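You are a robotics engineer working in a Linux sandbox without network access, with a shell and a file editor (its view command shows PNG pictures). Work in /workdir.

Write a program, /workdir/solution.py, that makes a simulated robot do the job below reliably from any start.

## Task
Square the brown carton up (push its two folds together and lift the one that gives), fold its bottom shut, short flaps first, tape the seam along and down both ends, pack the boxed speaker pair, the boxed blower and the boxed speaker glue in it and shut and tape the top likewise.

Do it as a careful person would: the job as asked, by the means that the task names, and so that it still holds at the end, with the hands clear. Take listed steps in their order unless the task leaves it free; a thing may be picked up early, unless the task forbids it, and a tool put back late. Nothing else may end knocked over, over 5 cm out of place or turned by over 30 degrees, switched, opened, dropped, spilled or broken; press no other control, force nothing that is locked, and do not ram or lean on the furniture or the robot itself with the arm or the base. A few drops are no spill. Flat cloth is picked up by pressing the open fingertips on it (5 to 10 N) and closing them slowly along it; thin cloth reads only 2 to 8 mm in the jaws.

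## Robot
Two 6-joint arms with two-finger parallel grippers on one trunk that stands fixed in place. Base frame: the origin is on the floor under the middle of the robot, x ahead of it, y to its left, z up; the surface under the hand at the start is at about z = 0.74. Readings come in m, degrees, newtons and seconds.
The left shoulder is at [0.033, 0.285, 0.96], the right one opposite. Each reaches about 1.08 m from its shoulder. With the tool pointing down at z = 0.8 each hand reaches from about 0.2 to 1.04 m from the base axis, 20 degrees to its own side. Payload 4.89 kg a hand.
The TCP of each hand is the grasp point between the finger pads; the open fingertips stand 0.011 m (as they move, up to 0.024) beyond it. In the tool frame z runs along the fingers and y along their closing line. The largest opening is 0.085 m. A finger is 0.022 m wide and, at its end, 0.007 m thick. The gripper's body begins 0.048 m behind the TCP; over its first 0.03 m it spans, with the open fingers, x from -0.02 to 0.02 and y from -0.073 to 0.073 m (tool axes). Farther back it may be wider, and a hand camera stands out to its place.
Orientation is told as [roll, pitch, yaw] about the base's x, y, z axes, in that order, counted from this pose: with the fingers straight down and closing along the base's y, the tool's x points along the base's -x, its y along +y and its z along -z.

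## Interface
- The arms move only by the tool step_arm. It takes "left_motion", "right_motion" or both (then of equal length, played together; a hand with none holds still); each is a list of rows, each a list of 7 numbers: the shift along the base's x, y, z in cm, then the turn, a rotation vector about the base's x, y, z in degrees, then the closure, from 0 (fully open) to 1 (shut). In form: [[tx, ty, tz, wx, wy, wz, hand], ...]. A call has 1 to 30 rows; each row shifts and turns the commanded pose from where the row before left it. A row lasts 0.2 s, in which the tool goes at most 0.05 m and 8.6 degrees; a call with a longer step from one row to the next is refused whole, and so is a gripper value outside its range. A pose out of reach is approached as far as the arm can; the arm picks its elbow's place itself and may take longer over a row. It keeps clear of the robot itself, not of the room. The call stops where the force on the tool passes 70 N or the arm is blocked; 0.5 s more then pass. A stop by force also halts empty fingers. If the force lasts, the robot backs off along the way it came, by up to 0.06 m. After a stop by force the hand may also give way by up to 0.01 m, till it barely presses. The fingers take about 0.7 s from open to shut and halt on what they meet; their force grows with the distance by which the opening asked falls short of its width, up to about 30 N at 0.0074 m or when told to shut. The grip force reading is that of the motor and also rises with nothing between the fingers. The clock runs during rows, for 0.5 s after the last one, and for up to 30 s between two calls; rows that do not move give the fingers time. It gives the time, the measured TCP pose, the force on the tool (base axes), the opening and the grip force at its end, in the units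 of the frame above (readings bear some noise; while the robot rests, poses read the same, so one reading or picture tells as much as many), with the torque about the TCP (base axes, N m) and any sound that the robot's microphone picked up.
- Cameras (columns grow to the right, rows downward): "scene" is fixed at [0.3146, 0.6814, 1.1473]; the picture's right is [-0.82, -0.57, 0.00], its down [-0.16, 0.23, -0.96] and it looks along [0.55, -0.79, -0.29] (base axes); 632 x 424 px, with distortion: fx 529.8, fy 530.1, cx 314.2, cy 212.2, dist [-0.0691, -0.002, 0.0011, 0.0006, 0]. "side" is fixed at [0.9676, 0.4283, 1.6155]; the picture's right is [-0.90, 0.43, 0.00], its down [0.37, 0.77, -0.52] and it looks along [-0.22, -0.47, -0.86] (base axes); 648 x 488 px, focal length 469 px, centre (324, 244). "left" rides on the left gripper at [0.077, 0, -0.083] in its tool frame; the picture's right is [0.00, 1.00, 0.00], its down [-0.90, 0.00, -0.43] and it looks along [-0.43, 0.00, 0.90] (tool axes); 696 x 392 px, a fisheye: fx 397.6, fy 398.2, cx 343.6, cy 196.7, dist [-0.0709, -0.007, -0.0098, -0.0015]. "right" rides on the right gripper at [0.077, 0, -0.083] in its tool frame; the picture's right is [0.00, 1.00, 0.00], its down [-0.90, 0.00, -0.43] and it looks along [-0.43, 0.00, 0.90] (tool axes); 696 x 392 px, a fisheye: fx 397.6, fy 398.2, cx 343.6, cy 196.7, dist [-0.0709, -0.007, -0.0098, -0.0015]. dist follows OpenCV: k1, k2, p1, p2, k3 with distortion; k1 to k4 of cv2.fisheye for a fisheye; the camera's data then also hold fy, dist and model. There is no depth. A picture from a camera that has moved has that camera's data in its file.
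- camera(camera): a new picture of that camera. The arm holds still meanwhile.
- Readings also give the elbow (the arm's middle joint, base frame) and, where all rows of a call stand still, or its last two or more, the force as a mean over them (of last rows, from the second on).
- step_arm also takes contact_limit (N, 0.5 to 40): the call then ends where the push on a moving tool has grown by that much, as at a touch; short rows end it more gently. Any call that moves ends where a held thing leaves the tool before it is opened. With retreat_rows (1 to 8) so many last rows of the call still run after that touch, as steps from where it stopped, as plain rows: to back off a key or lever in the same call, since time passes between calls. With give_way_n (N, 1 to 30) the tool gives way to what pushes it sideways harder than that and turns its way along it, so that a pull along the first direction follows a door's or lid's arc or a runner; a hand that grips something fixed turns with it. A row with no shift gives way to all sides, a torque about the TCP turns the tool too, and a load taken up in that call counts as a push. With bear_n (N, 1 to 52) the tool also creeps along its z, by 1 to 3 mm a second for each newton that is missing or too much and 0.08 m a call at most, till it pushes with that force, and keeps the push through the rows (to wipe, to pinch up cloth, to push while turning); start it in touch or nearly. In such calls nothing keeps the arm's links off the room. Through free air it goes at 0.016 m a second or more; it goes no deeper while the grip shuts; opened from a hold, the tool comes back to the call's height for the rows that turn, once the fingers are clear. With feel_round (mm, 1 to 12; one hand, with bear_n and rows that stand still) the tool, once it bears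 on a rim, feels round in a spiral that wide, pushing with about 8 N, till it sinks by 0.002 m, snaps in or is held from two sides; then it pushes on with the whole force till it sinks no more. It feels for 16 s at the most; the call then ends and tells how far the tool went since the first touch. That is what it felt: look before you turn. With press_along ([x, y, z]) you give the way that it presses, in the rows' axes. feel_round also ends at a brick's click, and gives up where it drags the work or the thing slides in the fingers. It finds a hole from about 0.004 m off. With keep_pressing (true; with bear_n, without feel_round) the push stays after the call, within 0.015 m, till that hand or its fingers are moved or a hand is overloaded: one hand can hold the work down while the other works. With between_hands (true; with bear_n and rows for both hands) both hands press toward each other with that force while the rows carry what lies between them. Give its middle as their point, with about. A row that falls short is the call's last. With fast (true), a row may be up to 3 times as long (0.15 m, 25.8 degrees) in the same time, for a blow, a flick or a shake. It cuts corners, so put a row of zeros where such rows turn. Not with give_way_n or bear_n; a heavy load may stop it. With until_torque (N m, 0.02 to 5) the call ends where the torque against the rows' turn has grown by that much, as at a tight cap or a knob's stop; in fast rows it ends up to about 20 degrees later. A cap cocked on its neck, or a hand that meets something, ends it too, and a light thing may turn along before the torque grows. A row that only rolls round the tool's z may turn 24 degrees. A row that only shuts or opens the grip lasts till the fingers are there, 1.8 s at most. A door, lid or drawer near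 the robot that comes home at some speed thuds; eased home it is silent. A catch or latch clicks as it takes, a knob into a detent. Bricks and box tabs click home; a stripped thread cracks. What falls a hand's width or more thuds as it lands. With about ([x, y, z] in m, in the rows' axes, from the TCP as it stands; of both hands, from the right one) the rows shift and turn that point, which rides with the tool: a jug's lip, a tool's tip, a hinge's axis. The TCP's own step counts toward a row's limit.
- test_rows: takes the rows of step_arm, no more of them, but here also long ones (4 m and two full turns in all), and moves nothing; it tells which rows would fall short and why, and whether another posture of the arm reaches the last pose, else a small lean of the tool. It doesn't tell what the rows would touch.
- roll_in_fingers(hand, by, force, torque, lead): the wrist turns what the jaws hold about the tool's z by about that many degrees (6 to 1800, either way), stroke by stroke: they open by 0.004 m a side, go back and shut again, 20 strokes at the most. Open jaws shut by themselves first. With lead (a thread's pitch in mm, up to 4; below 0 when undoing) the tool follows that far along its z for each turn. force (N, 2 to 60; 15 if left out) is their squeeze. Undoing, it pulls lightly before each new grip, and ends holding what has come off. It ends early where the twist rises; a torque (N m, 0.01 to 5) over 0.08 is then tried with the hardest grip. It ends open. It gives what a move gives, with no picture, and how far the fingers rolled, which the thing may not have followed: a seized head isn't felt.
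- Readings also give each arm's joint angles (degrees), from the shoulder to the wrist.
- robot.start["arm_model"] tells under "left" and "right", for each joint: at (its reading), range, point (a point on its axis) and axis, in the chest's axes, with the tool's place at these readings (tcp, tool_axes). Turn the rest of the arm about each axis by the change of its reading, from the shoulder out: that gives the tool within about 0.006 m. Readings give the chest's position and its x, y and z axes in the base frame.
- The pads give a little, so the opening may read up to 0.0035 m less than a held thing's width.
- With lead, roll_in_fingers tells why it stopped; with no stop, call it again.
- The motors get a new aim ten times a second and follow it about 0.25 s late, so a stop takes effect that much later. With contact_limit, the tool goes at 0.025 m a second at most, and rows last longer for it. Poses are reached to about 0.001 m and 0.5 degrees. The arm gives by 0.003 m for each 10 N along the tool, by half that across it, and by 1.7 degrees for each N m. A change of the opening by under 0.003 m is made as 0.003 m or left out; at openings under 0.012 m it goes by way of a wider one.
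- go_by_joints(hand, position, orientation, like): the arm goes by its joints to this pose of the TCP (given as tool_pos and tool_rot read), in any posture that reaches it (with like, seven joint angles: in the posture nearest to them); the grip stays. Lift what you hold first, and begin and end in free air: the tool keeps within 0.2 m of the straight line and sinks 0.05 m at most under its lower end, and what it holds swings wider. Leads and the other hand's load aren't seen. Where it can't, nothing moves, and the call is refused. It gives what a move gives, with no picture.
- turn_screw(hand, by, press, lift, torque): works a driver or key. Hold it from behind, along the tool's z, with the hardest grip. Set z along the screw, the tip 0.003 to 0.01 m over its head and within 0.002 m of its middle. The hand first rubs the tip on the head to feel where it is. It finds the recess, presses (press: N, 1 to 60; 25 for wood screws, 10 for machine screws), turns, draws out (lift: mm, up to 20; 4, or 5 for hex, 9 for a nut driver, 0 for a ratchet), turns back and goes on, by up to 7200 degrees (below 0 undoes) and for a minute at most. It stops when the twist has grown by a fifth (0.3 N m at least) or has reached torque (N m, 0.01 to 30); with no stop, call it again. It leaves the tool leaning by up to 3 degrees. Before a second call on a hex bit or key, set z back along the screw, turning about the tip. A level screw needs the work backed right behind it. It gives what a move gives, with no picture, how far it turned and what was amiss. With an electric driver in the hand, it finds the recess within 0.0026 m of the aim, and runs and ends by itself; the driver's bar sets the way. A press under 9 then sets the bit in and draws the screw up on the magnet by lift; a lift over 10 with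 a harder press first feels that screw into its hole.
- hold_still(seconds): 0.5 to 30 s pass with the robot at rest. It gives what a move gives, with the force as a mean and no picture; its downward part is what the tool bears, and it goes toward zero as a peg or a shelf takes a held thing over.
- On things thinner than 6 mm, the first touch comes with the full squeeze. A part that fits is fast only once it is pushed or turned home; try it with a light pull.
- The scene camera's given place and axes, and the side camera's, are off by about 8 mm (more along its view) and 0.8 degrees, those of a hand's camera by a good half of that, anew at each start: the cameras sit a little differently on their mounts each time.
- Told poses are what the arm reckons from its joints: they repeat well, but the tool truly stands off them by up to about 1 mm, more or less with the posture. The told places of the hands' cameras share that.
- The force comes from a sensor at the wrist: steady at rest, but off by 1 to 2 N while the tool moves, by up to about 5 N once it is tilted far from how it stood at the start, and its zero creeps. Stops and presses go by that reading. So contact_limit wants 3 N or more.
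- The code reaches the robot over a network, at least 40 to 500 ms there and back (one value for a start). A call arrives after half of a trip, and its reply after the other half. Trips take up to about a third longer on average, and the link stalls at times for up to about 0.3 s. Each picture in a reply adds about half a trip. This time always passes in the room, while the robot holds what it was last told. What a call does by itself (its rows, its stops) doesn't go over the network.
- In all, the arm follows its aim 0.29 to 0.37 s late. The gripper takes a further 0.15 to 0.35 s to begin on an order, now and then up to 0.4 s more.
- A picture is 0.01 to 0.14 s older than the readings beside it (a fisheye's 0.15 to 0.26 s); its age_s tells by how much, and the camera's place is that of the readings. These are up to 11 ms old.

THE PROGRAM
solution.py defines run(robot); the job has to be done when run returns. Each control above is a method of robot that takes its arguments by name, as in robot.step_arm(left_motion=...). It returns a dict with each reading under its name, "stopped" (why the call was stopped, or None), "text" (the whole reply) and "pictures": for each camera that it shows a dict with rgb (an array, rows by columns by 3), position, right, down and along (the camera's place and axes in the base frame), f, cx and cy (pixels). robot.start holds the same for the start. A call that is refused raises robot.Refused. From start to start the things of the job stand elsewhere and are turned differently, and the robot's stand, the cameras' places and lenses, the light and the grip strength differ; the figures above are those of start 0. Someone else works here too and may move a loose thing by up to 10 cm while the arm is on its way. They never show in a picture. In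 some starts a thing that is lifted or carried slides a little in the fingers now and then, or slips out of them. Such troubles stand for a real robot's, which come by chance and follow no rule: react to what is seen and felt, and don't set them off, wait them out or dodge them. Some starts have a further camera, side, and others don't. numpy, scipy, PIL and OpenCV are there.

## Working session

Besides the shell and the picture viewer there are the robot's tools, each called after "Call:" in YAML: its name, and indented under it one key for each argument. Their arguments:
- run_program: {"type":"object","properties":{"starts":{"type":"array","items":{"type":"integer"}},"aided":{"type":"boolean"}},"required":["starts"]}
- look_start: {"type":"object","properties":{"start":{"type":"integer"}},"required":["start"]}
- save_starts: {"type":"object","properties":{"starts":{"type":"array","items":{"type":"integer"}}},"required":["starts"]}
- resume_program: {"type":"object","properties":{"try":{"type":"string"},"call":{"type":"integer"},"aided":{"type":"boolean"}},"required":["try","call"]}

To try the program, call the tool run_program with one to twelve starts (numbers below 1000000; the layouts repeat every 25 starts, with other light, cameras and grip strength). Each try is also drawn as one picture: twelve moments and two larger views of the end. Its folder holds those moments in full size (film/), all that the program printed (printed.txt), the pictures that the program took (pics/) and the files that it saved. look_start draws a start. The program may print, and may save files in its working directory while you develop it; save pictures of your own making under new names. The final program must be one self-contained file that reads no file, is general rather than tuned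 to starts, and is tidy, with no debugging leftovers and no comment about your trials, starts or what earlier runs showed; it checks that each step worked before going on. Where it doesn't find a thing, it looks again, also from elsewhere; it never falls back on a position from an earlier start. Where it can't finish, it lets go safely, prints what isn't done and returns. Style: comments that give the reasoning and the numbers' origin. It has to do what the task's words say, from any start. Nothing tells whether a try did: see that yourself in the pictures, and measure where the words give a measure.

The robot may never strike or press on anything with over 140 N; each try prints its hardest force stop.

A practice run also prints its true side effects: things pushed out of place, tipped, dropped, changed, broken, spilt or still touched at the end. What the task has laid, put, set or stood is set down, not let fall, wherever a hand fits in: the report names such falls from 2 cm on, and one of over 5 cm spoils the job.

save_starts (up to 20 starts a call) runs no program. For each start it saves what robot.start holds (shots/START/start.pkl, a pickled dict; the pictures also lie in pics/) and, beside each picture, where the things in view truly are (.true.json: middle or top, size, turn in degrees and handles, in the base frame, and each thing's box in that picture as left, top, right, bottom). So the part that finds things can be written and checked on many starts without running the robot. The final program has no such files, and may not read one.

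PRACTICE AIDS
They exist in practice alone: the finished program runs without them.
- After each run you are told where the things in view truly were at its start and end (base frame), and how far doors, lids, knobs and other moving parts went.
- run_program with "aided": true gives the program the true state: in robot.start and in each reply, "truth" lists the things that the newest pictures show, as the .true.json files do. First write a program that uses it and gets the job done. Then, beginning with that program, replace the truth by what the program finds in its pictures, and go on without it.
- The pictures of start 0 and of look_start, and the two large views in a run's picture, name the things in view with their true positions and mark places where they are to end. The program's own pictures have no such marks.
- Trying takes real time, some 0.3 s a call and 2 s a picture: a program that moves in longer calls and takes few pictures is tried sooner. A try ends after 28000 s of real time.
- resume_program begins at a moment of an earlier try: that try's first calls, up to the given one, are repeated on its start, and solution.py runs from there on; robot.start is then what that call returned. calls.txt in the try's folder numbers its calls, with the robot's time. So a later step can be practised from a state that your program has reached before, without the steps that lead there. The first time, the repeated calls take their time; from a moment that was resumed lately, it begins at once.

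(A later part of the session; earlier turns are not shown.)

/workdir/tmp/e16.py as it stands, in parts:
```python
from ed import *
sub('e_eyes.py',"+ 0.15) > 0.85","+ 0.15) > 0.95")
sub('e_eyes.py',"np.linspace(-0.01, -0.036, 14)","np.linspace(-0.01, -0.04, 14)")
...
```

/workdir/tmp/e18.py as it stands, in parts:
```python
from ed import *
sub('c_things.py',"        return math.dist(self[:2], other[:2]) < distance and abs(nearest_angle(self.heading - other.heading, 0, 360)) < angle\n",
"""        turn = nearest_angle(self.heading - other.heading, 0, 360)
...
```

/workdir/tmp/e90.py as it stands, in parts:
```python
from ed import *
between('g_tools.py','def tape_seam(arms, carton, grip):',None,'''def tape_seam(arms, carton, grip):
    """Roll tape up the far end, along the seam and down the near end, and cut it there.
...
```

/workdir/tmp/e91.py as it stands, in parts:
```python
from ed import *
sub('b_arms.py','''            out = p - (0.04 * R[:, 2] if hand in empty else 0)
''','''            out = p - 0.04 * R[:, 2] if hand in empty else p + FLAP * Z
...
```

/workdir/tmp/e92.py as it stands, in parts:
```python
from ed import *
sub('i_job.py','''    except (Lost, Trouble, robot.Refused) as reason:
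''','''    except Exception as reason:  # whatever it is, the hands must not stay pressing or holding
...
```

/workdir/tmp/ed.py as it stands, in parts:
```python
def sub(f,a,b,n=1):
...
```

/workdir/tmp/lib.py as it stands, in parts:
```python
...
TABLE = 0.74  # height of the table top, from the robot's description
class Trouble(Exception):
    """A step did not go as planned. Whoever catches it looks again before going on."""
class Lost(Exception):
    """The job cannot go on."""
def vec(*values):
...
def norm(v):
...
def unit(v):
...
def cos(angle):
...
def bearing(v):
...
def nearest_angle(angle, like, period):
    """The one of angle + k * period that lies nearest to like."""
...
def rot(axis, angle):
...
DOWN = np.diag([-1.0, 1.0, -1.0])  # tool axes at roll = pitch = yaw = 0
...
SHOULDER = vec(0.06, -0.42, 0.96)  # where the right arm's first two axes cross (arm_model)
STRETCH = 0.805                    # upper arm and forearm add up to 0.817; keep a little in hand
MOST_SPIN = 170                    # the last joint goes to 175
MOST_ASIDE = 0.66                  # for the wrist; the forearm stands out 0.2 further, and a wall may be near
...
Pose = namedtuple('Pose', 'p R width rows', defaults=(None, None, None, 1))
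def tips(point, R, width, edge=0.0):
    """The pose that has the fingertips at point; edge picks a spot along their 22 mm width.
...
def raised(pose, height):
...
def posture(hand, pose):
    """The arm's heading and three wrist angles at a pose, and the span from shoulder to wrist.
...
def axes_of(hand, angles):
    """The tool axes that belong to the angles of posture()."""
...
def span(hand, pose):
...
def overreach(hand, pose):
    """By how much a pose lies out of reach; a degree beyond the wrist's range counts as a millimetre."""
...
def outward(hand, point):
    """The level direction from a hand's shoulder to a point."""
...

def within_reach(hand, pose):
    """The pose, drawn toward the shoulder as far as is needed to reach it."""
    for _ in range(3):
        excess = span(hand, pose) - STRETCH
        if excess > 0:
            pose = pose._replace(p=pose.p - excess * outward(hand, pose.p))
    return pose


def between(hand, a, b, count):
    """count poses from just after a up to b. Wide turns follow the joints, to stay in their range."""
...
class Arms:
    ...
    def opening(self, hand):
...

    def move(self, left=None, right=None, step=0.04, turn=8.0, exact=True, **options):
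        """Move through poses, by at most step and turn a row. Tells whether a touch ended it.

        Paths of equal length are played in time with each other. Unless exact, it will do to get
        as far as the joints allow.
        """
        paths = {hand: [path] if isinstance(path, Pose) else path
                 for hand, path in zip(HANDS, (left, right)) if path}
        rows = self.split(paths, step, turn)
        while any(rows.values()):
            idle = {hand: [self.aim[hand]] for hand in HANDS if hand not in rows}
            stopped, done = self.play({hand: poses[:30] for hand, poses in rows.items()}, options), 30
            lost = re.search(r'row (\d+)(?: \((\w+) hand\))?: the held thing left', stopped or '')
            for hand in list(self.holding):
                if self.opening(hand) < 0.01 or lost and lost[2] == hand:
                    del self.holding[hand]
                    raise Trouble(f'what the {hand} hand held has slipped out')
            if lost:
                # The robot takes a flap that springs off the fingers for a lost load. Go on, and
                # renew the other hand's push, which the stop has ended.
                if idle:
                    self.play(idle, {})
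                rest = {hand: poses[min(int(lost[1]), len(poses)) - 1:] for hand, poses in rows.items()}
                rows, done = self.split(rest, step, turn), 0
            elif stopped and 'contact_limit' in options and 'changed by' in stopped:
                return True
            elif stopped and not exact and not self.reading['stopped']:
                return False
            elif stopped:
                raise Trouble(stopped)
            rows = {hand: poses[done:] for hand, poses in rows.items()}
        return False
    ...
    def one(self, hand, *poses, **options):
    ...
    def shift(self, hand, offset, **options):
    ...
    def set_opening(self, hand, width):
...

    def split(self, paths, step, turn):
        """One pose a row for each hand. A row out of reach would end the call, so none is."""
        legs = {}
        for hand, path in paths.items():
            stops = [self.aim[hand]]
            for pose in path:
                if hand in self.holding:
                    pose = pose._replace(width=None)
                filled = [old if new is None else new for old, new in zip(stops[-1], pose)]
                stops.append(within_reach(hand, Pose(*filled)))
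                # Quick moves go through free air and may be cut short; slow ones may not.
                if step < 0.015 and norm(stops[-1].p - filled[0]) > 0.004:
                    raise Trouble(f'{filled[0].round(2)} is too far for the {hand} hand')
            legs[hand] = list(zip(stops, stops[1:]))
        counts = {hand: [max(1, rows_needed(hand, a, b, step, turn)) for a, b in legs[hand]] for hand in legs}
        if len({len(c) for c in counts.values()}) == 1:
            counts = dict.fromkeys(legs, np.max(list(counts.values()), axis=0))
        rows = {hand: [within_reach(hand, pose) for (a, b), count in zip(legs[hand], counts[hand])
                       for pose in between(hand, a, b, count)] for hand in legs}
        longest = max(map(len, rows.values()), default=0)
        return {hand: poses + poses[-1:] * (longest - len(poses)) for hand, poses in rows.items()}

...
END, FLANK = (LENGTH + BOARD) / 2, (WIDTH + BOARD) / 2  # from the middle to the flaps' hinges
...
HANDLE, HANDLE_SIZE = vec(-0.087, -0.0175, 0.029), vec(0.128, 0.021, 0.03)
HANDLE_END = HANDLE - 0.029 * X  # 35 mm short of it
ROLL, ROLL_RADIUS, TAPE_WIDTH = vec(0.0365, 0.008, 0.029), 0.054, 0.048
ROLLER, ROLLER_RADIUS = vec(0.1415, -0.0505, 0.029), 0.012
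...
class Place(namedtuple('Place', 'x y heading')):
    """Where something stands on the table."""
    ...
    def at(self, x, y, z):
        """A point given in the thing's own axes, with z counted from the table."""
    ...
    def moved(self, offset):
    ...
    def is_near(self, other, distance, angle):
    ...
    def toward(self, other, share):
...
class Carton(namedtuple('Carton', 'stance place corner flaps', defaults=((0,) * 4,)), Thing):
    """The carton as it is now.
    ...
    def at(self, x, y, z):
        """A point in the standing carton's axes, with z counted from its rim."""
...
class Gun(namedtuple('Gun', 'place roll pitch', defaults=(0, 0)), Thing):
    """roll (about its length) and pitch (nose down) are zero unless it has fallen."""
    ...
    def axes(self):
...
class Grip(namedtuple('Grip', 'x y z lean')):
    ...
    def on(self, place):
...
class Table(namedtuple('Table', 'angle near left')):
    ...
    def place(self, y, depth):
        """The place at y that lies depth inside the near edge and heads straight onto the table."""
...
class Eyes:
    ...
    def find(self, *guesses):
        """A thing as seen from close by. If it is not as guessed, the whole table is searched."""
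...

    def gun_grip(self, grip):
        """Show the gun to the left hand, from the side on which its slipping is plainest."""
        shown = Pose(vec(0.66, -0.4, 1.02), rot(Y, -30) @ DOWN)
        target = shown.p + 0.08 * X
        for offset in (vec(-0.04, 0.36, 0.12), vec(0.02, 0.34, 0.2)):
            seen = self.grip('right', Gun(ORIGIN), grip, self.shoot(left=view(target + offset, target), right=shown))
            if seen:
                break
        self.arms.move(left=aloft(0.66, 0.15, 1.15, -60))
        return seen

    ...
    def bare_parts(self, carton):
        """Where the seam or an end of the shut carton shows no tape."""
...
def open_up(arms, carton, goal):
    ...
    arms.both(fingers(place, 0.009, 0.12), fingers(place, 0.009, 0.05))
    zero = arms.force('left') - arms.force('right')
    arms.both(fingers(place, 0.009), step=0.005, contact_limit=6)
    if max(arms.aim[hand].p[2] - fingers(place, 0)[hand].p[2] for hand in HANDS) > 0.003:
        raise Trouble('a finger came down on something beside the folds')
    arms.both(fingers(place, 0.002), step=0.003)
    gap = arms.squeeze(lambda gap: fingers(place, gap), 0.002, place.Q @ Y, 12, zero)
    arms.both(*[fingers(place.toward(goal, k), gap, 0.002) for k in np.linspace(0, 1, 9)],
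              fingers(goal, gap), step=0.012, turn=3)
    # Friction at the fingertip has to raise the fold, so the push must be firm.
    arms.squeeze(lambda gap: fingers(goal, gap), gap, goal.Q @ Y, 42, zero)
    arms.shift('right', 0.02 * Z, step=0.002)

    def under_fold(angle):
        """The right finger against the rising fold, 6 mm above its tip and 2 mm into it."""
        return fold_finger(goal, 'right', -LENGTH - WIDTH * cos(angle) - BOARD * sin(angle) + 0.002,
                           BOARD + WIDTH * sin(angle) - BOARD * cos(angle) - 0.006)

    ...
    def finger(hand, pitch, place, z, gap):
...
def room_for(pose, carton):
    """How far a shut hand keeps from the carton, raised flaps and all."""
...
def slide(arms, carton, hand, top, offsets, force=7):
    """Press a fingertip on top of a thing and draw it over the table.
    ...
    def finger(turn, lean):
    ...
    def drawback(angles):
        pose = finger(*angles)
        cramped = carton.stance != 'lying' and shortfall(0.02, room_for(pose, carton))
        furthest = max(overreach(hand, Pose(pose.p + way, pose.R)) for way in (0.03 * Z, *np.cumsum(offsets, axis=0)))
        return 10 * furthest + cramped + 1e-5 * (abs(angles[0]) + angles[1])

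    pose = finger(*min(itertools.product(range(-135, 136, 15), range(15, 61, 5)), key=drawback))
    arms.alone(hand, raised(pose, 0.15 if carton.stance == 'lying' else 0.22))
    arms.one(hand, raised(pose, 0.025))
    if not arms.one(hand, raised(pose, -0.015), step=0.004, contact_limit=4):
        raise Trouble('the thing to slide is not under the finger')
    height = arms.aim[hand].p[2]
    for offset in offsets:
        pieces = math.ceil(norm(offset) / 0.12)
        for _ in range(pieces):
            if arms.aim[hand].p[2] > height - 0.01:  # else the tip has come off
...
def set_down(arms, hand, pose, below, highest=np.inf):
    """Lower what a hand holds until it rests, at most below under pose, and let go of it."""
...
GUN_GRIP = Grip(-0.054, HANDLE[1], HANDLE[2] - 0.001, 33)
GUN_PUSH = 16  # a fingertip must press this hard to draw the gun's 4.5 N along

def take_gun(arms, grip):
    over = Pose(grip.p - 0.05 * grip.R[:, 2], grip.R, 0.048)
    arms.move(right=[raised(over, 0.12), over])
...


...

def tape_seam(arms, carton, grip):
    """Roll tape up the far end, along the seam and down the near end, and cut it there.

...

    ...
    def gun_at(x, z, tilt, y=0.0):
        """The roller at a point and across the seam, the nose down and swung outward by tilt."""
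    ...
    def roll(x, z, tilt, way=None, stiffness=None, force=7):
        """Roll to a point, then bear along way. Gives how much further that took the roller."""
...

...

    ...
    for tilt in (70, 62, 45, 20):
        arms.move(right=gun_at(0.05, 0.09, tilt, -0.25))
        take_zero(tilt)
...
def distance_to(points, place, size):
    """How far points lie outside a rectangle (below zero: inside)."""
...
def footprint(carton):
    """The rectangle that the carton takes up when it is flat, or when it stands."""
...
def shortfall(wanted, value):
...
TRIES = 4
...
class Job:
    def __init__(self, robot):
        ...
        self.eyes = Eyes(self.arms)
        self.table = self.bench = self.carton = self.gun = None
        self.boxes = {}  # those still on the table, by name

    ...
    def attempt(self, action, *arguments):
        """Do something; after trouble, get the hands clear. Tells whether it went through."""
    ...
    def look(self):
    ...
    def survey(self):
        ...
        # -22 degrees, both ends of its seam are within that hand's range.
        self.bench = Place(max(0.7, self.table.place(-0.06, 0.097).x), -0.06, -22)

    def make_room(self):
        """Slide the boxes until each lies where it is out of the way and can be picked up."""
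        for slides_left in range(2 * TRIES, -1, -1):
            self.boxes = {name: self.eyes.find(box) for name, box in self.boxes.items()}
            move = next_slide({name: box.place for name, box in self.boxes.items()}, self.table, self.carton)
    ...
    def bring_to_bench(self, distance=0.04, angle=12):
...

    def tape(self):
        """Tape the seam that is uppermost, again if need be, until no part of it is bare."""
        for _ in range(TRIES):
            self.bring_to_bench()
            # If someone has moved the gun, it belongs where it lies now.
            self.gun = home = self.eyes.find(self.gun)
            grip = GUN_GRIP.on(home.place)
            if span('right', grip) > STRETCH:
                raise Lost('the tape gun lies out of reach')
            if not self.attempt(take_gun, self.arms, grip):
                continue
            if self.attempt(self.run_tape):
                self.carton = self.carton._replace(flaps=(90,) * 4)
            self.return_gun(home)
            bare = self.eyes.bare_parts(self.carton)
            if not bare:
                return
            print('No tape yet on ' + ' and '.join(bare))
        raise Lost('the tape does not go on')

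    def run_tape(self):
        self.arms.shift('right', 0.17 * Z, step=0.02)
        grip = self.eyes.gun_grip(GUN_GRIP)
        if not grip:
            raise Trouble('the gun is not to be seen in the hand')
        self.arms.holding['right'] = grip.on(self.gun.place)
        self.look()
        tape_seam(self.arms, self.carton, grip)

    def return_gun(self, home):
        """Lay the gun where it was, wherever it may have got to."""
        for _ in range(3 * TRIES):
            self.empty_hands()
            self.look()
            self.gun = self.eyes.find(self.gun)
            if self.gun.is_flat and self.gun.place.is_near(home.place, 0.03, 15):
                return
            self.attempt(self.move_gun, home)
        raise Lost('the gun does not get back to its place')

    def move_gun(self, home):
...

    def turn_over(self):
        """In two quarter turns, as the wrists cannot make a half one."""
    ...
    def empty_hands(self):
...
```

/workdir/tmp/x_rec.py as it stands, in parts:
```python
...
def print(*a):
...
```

```bash
cd /workdir/tmp; cat > e100.py <<'EOF'
from ed import *
# full stretch for a fingertip
sub('b_arms.py',"STRETCH = 0.805                    # upper arm and forearm add up to 0.817; keep a little in hand\n",
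"STRETCH, UTMOST = 0.805, 0.815     # upper arm and forearm add up to 0.817; as a rule, keep a little in hand\n")
sub('b_arms.py',"def within_reach(hand, pose):","def within_reach(hand, pose, stretch):")
sub('b_arms.py',"excess = span(hand, pose) - STRETCH","excess = span(hand, pose) - stretch")
sub('b_arms.py',"turn=8.0, exact=True, **options):","turn=8.0, exact=True, stretch=STRETCH, **options):")
sub('b_arms.py',"rows = self.split(paths, step, turn)","rows = self.split(paths, step, turn, stretch)")
sub('b_arms.py',"self.split(rest, step, turn), 0","self.split(rest, step, turn, stretch), 0")
sub('b_arms.py',"def split(self, paths, step, turn):","def split(self, paths, step, turn, stretch):")
sub('b_arms.py',"within_reach(hand, Pose(*filled))","within_reach(hand, Pose(*filled), stretch)")
sub('b_arms.py',"[within_reach(hand, pose) for (a, b)","[within_reach(hand, pose, stretch) for (a, b)")
sub('g_tools.py',"""    arms.one(hand, raised(pose, 0.025))
    if not arms.one(hand, raised(pose, -0.015), step=0.004, contact_limit=4):""",
"""    arms.one(hand, raised(pose, 0.025), stretch=UTMOST)
    if not arms.one(hand, raised(pose, -0.015), step=0.004, stretch=UTMOST, contact_limit=4):""")
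sub('g_tools.py',"""step=0.012,
                         bear_n=force,""","""step=0.012,
                         stretch=UTMOST, bear_n=force,""")
sub('c_things.py',"HANDLE_END = HANDLE - 0.029 * X  # 35 mm short of it\n","HANDLE_END = HANDLE - HANDLE_SIZE[0] / 2 * X\n")
between('g_tools.py',"def take_gun(arms, grip):","def tape_seam(",'''def pinch_gun(arms, grip):
    over = Pose(grip.p - 0.05 * grip.R[:, 2], grip.R, 0.048)
    arms.move(right=[raised(over, 0.12), over])
    if arms.move(right=Pose(grip.p), step=0.005, contact_limit=6):
        raise Trouble('a finger came down on the gun')
    arms.set_opening('right', 0.0)
    if not 0.017 < arms.opening('right') < 0.027:
        raise Trouble("the gun's handle is not between the fingers")


def take_gun(arms, grip):
    pinch_gun(arms, grip)
    arms.holding['right'] = grip
    arms.shift('right', 0.03 * Z, step=0.005)


def grip_at_end(gun, short, lean=0, spin=0):
    """A grip so far short of the handle's end, whichever side is up, with the tips just past its centre line."""
    R = rot(Z, bearing(gun.axes[:, 1]) - 90) @ rot(Y, -lean) @ DOWN @ rot(Z, spin)
    return tips(gun.at(HANDLE_END + short * X) - 0.006 * Z, R, HANDLE_SIZE[1])._replace(width=0.0)


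def lifting_grip(gun):
    grip = grip_at_end(gun, 0.035)
    return Pose(grip.p, axes_of('right', np.clip(posture('right', grip)[0], -MOST_SPIN, MOST_SPIN)))


def right_gun(arms, gun, place):
    """Lift a gun that lies on its wrong side by the end of its handle, and turn it over its nose to lie at place."""
    def nose_on_table(slope):
        nose = vec(ROLLER[0] + ROLLER_RADIUS, 0, 0)
        tip = place.at(*nose + rot(Y, slope) @ (HANDLE_END + 0.035 * X - nose))
        # The gun may swing down between the pads or stay level in them. Leaning by 110 degrees
        # takes it past the vertical either way, and from there on the table turns it.
        return tips(tip, place.Q @ rot(Y, -min(110, 35 + 1.5 * slope)) @ DOWN, 0.0)

    take_gun(arms, lifting_grip(gun))
    hanging = [Pose(vec(*gun.top[:2], TABLE + 0.34)), Pose(place.at(0.15, 0, 0.34), place.Q @ DOWN)]
    arms.move(right=[*hanging, raised(nose_on_table(75), 0.05)], step=0.025)
    arms.move(right=[nose_on_table(slope) for slope in range(75, 4, -5)], step=0.015)
    set_down(arms, 'right', nose_on_table(0), 0.01)
    arms.shift('right', 0.14 * Z)


def shoving_way(gun, goal, carton):
    """The best poses in which to slide a gun to goal by its handle, and whether they can be begun with room to spare.

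    The camera limits the lean: further back it would meet the table, further forward the roll.
    """
    options, least = [], nearest_angle(goal.heading - gun.place.heading, 0, 360)
    for turn in (least, least - math.copysign(360, least)):
        end = goal._replace(heading=gun.place.heading + turn)
        guns = [gun] + [Gun(gun.place.toward(end, k / 24)) for k in range(1, 25)]
        swept = distance_to(np.vstack([each.at(Gun.HULL) for each in guns])[:, :2], *footprint(carton)).min()
        for lean, spin in itertools.product(range(-15, 46, 15), (0, 180)):
            way = [grip_at_end(each, 0.02, lean, spin) for each in guns]
            cramped = shortfall(0.04, min(swept, *(room_for(pose, carton) for pose in way)))
            excess = [overreach('right', pose) for pose in way]
            options.append((cramped + sum(excess) + 1e-6 * (abs(turn) + abs(lean)), way, not cramped and not excess[0]))
    return min(options, key=lambda option: option[0])[1:]


def shove_gun(arms, way):
    pinch_gun(arms, way[0])
    arms.move(right=way[1:], step=0.02, turn=6)
    arms.set_opening('right', 0.04)
    arms.shift('right', -0.04 * way[-1].R[:, 2], step=0.02)
    arms.shift('right', 0.14 * Z)


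def as_near_as_reached(place):
    """The place itself or, if the gun cannot be slid that far, one that is up to 35 mm and 22 degrees off it."""
    out = outward('right', place.at(0, 0, 0))
    in_line = place.heading + np.clip(nearest_angle(bearing(out) - place.heading, 0, 360), -22, 22)
    nearest = place.moved(-0.035 * out)._replace(heading=in_line)
    places = [place.toward(nearest, k / 10) for k in range(10)]
    return next((each for each in places if span('right', grip_at_end(Gun(each), 0.02, 45)) < STRETCH - 0.005), nearest)


''')
sub('g_tools.py',"arms.move(right=gun_at(0.05, 0.09, tilt, -0.25))","arms.move(right=gun_at(0.11, 0.09, tilt, -0.25))")
sub('e_eyes.py','''    def gun_grip(self, grip):
        """Show the gun to the left hand, from the side on which its slipping is plainest."""
        shown = Pose(vec(0.66, -0.4, 1.02), rot(Y, -30) @ DOWN)''','''    def gun_grip(self, grip, spot):
        """Show the gun to the left hand over a spot, from the side on which its slipping is plainest."""
        shown = Pose(vec(spot.x - 0.04, spot.y + 0.06, 1.02), rot(Y, -30) @ DOWN)''')
sub('i_job.py',"self.table = self.bench = self.carton = self.gun = None\n","self.table = self.carton = self.gun = None\n        self.bench = self.spot = self.home = None  # where the carton and the gun are handled; where the gun belongs\n")
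sub('i_job.py',"""-0.06, -22)
""","""-0.06, -22)
        # The gun is handled well inside the table's edge, as far to the right as is within easy reach.
        spots = [self.table.place(y, 0.14).at(0, 0, 0) for y in np.arange(-0.48, -0.3, 0.02)]
        spot = next((spot for spot in spots if norm(spot - SHOULDER) < 0.93), spots[-1])
        self.spot, self.home = Place(*spot[:2], bearing(outward('right', spot))), self.gun.place
""")
between('i_job.py',"    def tape(self):","    def turn_over(self):",'''    def tape(self):
        """Tape the seam that is uppermost, again if need be, until no part of it is bare."""
        for _ in range(2 * TRIES):
            self.bring_to_bench()
            was, self.gun = self.gun, self.eyes.find(self.gun)
            if not self.gun.place.is_near(was.place, 0.015, 8):
                self.home = self.gun.place  # someone has moved it, so it belongs where it lies now
            if span('right', GUN_GRIP.on(self.gun.place)) > STRETCH:
                self.bring_gun(self.spot)
            if not self.attempt(take_gun, self.arms, GUN_GRIP.on(self.gun.place)):
                continue
            if self.attempt(self.run_tape):
                self.carton = self.carton._replace(flaps=(90,) * 4)
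            self.bring_gun(as_near_as_reached(self.home))
            bare = self.eyes.bare_parts(self.carton)
            if not bare:
                return
            print('No tape yet on ' + ' and '.join(bare))
        raise Lost('the tape does not go on')

    def run_tape(self):
        self.arms.shift('right', 0.17 * Z, step=0.02)
        grip = self.eyes.gun_grip(GUN_GRIP, self.spot)
        if not grip:
            raise Trouble('the gun is not to be seen in the hand')
        self.arms.holding['right'] = grip.on(self.gun.place)
        self.look()
        tape_seam(self.arms, self.carton, grip)

    def bring_gun(self, goal):
        """Get the gun to lie flat at goal, wherever it may have got to."""
        for _ in range(4 * TRIES):
            self.empty_hands()
            self.look()
            self.gun = self.eyes.find(self.gun)
            if self.gun.is_flat and self.gun.place.is_near(goal, 0.015, 8):
                return
            self.attempt(self.move_gun, goal)
        raise Lost('the gun does not get to its place')

    def move_gun(self, goal):
        """The next stage of the gun's way to goal."""
        arms, gun, carton = self.arms, self.gun, self.carton
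        top, axle, hull = gun.top, gun.axes[:, 2], gun.at(Gun.HULL)
        free = self.spot.at(0, 0, top[2] - TABLE)
        is_free = norm(top - free) < 0.05
        way, is_clear = shoving_way(gun, goal, carton)

        def room(points):
            return distance_to(points[..., :2], *footprint(carton)).min()

        if abs(axle[2]) < cos(30):
            # It stands on its roll, which would only spin under the finger. Tip it over, onto the
            # proper side unless that lies toward the carton or further off.
            side = -unit(axle * (X + Y))
            if room(top + 0.1 * side) < 0.05 or norm(top + 0.1 * side - free) > max(0.2, norm(top - free)):
                side = -side
            slide(arms, carton, 'right', top, [0.07 * side], GUN_PUSH)
        elif axle[2] > 0 and (is_free or is_clear or gun.place.is_near(goal, 0.1, 45) and goal == self.home):
            shove_gun(arms, way)
            self.gun = Gun(goal)
        elif axle[2] < 0 and (is_free or room(hull) > 0.1 and not overreach('right', raised(lifting_grip(gun), 0.03))):
            right_gun(arms, gun, self.spot)
            self.gun = Gun(self.spot)
        elif norm(top - SHOULDER) > 1.09:
            # Only the handle's nearest corner is left to a fingertip; it gives way down to the table.
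            out = outward('right', top)
            corner = gun.at(HANDLE_END + HANDLE_SIZE[1] / 2 * X) - 0.007 * out + 0.01 * Z
            slide(arms, carton, 'right', corner, [-0.1 * out], GUN_PUSH)
            self.gun = gun._replace(place=gun.place.moved(-0.08 * out))
        else:
            # From behind the carton, it first has to come clear of the far end.
            along, across = ((hull - carton.at(0, 0, 0)) @ carton.Q).T[:2]
            legs = [np.clip(END + 0.02 - along[across > -FLANK], 0, 0.1).max(initial=0) * carton.Q @ X]
            legs.append(min(0, -0.36 - top[1] - legs[0][1]) * Y)
            slide(arms, carton, 'right', top, [*legs, free - top - sum(legs)], GUN_PUSH)
            self.gun = gun._replace(place=gun.place.moved(free - top))

''')
EOF
python e100.py; cd ..; grep -n "within_reach\|HANDLE_END\|return_gun" src/*.py | grep -v "^src/g_tools"; cat src/[a-y]_*.py > tmp/lib.py; cd tmp; python - <<'EOF'
from lib import *
import time
c=Carton('upended',Place(0.7,-0.06,-22),90)
home=Place(1.237,-0.397,48.5); goal=as_near_as_reached(home); print(goal, math.dist(goal[:2],home[:2]))
for pl in [(0.817,-0.587,13),(0.982,-0.571,-6.6),(0.948,-0.528,28.7),(0.824,-0.667,21.4),(1.05,-0.5,20)]:
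    print(pl, as_near_as_reached(Place(*pl))==Place(*pl), round(span('right',GUN_GRIP.on(Place(*pl))),3))
def show(g,goal):
    t=time.time(); way,ok=shoving_way(Gun(Place(*g)),Place(*goal),c); a=[posture('right',p) for p in way]
    print(g,'->',np.round(goal,2),ok,'lean %.0f'%math.degrees(math.acos(-way[0].R[2,2])),'spin',[round(x[0][3]) for x in a[::6]],'span %.3f'%max(x[1] for x in a),'over %.3f'%max(overreach('right',p) for p in way),'%.2fs'%(time.time()-t))
show((0.96,-0.36,4),goal); show(tuple(goal),(0.96,-0.36,4)); show((1.15,-0.42,25),(0.96,-0.36,4)); show(home,(0.96,-0.36,4))
for h in range(-180,180,45): show((0.78,-0.48,h),(0.848,-0.556,10))
for h in (-90,100,180): show((0.78,-0.48,h),(0.824,-0.667,21.4))
show((1.0,-0.1,0),(0.848,-0.556,10))
EOF
```

```text
src/b_arms.py:81:def within_reach(hand, pose, stretch):
src/b_arms.py:214:                stops.append(within_reach(hand, Pose(*filled), stretch))
src/b_arms.py:222:        rows = {hand: [within_reach(hand, pose, stretch) for (a, b), count in zip(legs[hand], counts[hand])
src/c_things.py:23:HANDLE_END = HANDLE - HANDLE_SIZE[0] / 2 * X
src/i_job.py:208:            corner = gun.at(HANDLE_END + HANDLE_SIZE[1] / 2 * X) - 0.007 * out + 0.01 * Z
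Place(x=np.float64(1.2055060125534045), y=np.float64(-0.3976154305108511), heading=np.float64(28.7)) 0.03150000000000012
(0.817, -0.587, 13) True 0.517
(0.982, -0.571, -6.6) True 0.655
(0.948, -0.528, 28.7) True 0.658
(0.824, -0.667, 21.4) True 0.574
(1.05, -0.5, 20) True 0.737
(0.96, -0.36, 4) -> [ 1.21 -0.4  28.7 ] True lean 45 spin [-11, -18, -24, -30, -37] span 0.796 over 0.000 0.10s
(np.float64(1.2055060125534045), np.float64(-0.3976154305108511), np.float64(28.7)) -> [ 0.96 -0.36  4.  ] True lean 45 spin [-37, -30, -24, -18, -11] span 0.796 over 0.000 0.09s
(1.15, -0.42, 25) -> [ 0.96 -0.36  4.  ] True lean 30 spin [-38, -32, -26, -19, -12] span 0.765 over 0.000 0.09s
Place(x=1.237, y=-0.397, heading=48.5) -> [ 0.96 -0.36  4.  ] False lean 45 spin [-62, -48, -35, -23, -11] span 0.903 over 0.103 0.09s
(0.78, -0.48, -180) -> [ 0.85 -0.56 10.  ] True lean 0 spin [-12, 23, 59, 99, 144] span 0.756 over 0.000 0.10s
(0.78, -0.48, -135) -> [ 0.85 -0.56 10.  ] True lean 0 spin [129, 92, 52, 8, -36] span 0.694 over 0.000 0.09s
(0.78, -0.48, -90) -> [ 0.85 -0.56 10.  ] True lean 0 spin [85, 56, 26, -6, -36] span 0.597 over 0.000 0.09s
(0.78, -0.48, -45) -> [ 0.85 -0.56 10.  ] True lean 0 spin [34, 16, -2, -19, -36] span 0.576 over 0.000 0.10s
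(0.78, -0.48, 0) -> [ 0.85 -0.56 10.  ] True lean 0 spin [-21, -25, -29, -32, -36] span 0.576 over 0.000 0.09s
(0.78, -0.48, 45) -> [ 0.85 -0.56 10.  ] True lean 0 spin [-71, -63, -54, -45, -36] span 0.576 over 0.000 0.09s
(0.78, -0.48, 90) -> [ 0.85 -0.56 10.  ] True lean 0 spin [-115, -97, -78, -58, -36] span 0.654 over 0.000 0.09s
(0.78, -0.48, 135) -> [ 0.85 -0.56 10.  ] True lean 0 spin [-154, -128, -100, -70, -36] span 0.729 over 0.000 0.09s
(0.78, -0.48, -90) -> [ 0.82 -0.67 21.4 ] True lean 15 spin [79, 45, 12, -21, -52] span 0.662 over 0.046 0.09s
(0.78, -0.48, 100) -> [ 0.82 -0.67 21.4 ] True lean 15 spin [60, -7, -77, -156, 128] span 0.694 over 0.046 0.09s
(0.78, -0.48, 180) -> [ 0.82 -0.67 21.4 ] True lean 15 spin [167, 117, 60, 3, -52] span 0.676 over 0.046 0.09s
(1.0, -0.1, 0) -> [ 0.85 -0.56 10.  ] False lean 0 spin [12, 1, -11, -23, -36] span 0.756 over 0.000 0.11s
```

```bash
cd /workdir/tmp; cat > e101.py <<'EOF'
from ed import *
sub('g_tools.py',"""            options.append((cramped + sum(excess) + 1e-6 * (abs(turn) + abs(lean)), way, not cramped and not excess[0]))
""","""            wound_up = max(abs(posture('right', pose)[0][3]) for pose in way) > MOST_SPIN
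            drawback = 10 * wound_up + cramped + sum(excess) + 1e-6 * (abs(turn) + abs(lean))
            options.append((drawback, way, not cramped and excess[0] <= excess[-1]))
""")
sub('g_tools.py','''"""The best poses in which to slide a gun to goal by its handle, and whether they can be begun with room to spare.''','''"""The best poses in which to slide a gun to goal by its handle, and whether that way is clear.''')
sub('i_job.py',"(is_free or is_clear or gun.place.is_near(goal, 0.1, 45) and goal == self.home):","(is_free or is_clear):")
EOF
python e101.py; cat x_rec.py; cd ..; python src/build.py
```

```text
def scratch(job):
    arms = job.arms; arms.__init__(DEV); home = job.gun
    rng = np.random.default_rng(SEED + int(1000 * home.place.x)); play = arms.play; armed = []
    def play2(rows, options):
        if armed and sys._getframe(2).f_code.co_name == armed[0] and 'right' in rows and len(rows['right']) > 8:
            armed.clear(); r = rows['right']; n = int(rng.integers(3, len(r) - 1))
            r = [p._replace(width=0.0 if i < n else 0.03) for i, p in enumerate(r)][:n + 4][:30]
            play({'right': r}, {}); DEV.say('DROP', n, arms.aim['right'].p)
            return play({'right': [arms.aim['right']._replace(width=0.0)] * 5}, {})
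        return play(rows, options)
    arms.play = play2
    def other():
        carton = job.carton; Q = carton.Q; grip = GUN_GRIP._replace(lean=40)
        axes = Q @ rot(Y, -10) @ np.column_stack([-Z, X, -Y])
        take_gun(arms, job.gun); arms.move(right=Pose(vec(0.66, -0.4, 1.02), rot(Y, -30) @ DOWN))
        arms.move(right=Pose(carton.at(0.05, -0.22, 0.05) + axes @ (grip[:3] - ROLLER), axes @ grip.on(ORIGIN).R))
        armed.append('one'); put_back(arms, 'right', grip.on(home.place))
    for k in range(DROPS):
        try:
            if rng.integers(2): armed.append('tape_seam'); job.attempt(job.run_tape)
            else: job.attempt(other)
            job.return_gun(home); job.bring_to_bench(0.02, 6); DEV.say('HOME', DEV.gun(), DEV.brief()[:26])
        except (Lost, Trouble) as e: DEV.say('FAILED', e); break
_say = Dev.say
Dev.say = lambda s, *a: None if a[0] in ('at', 'grip') else _say(s, *a)
import builtins
def print(*a):
    if 'slipped out' not in str(a[0]): builtins.print(*a)
SEED, DROPS = 2, 12
```

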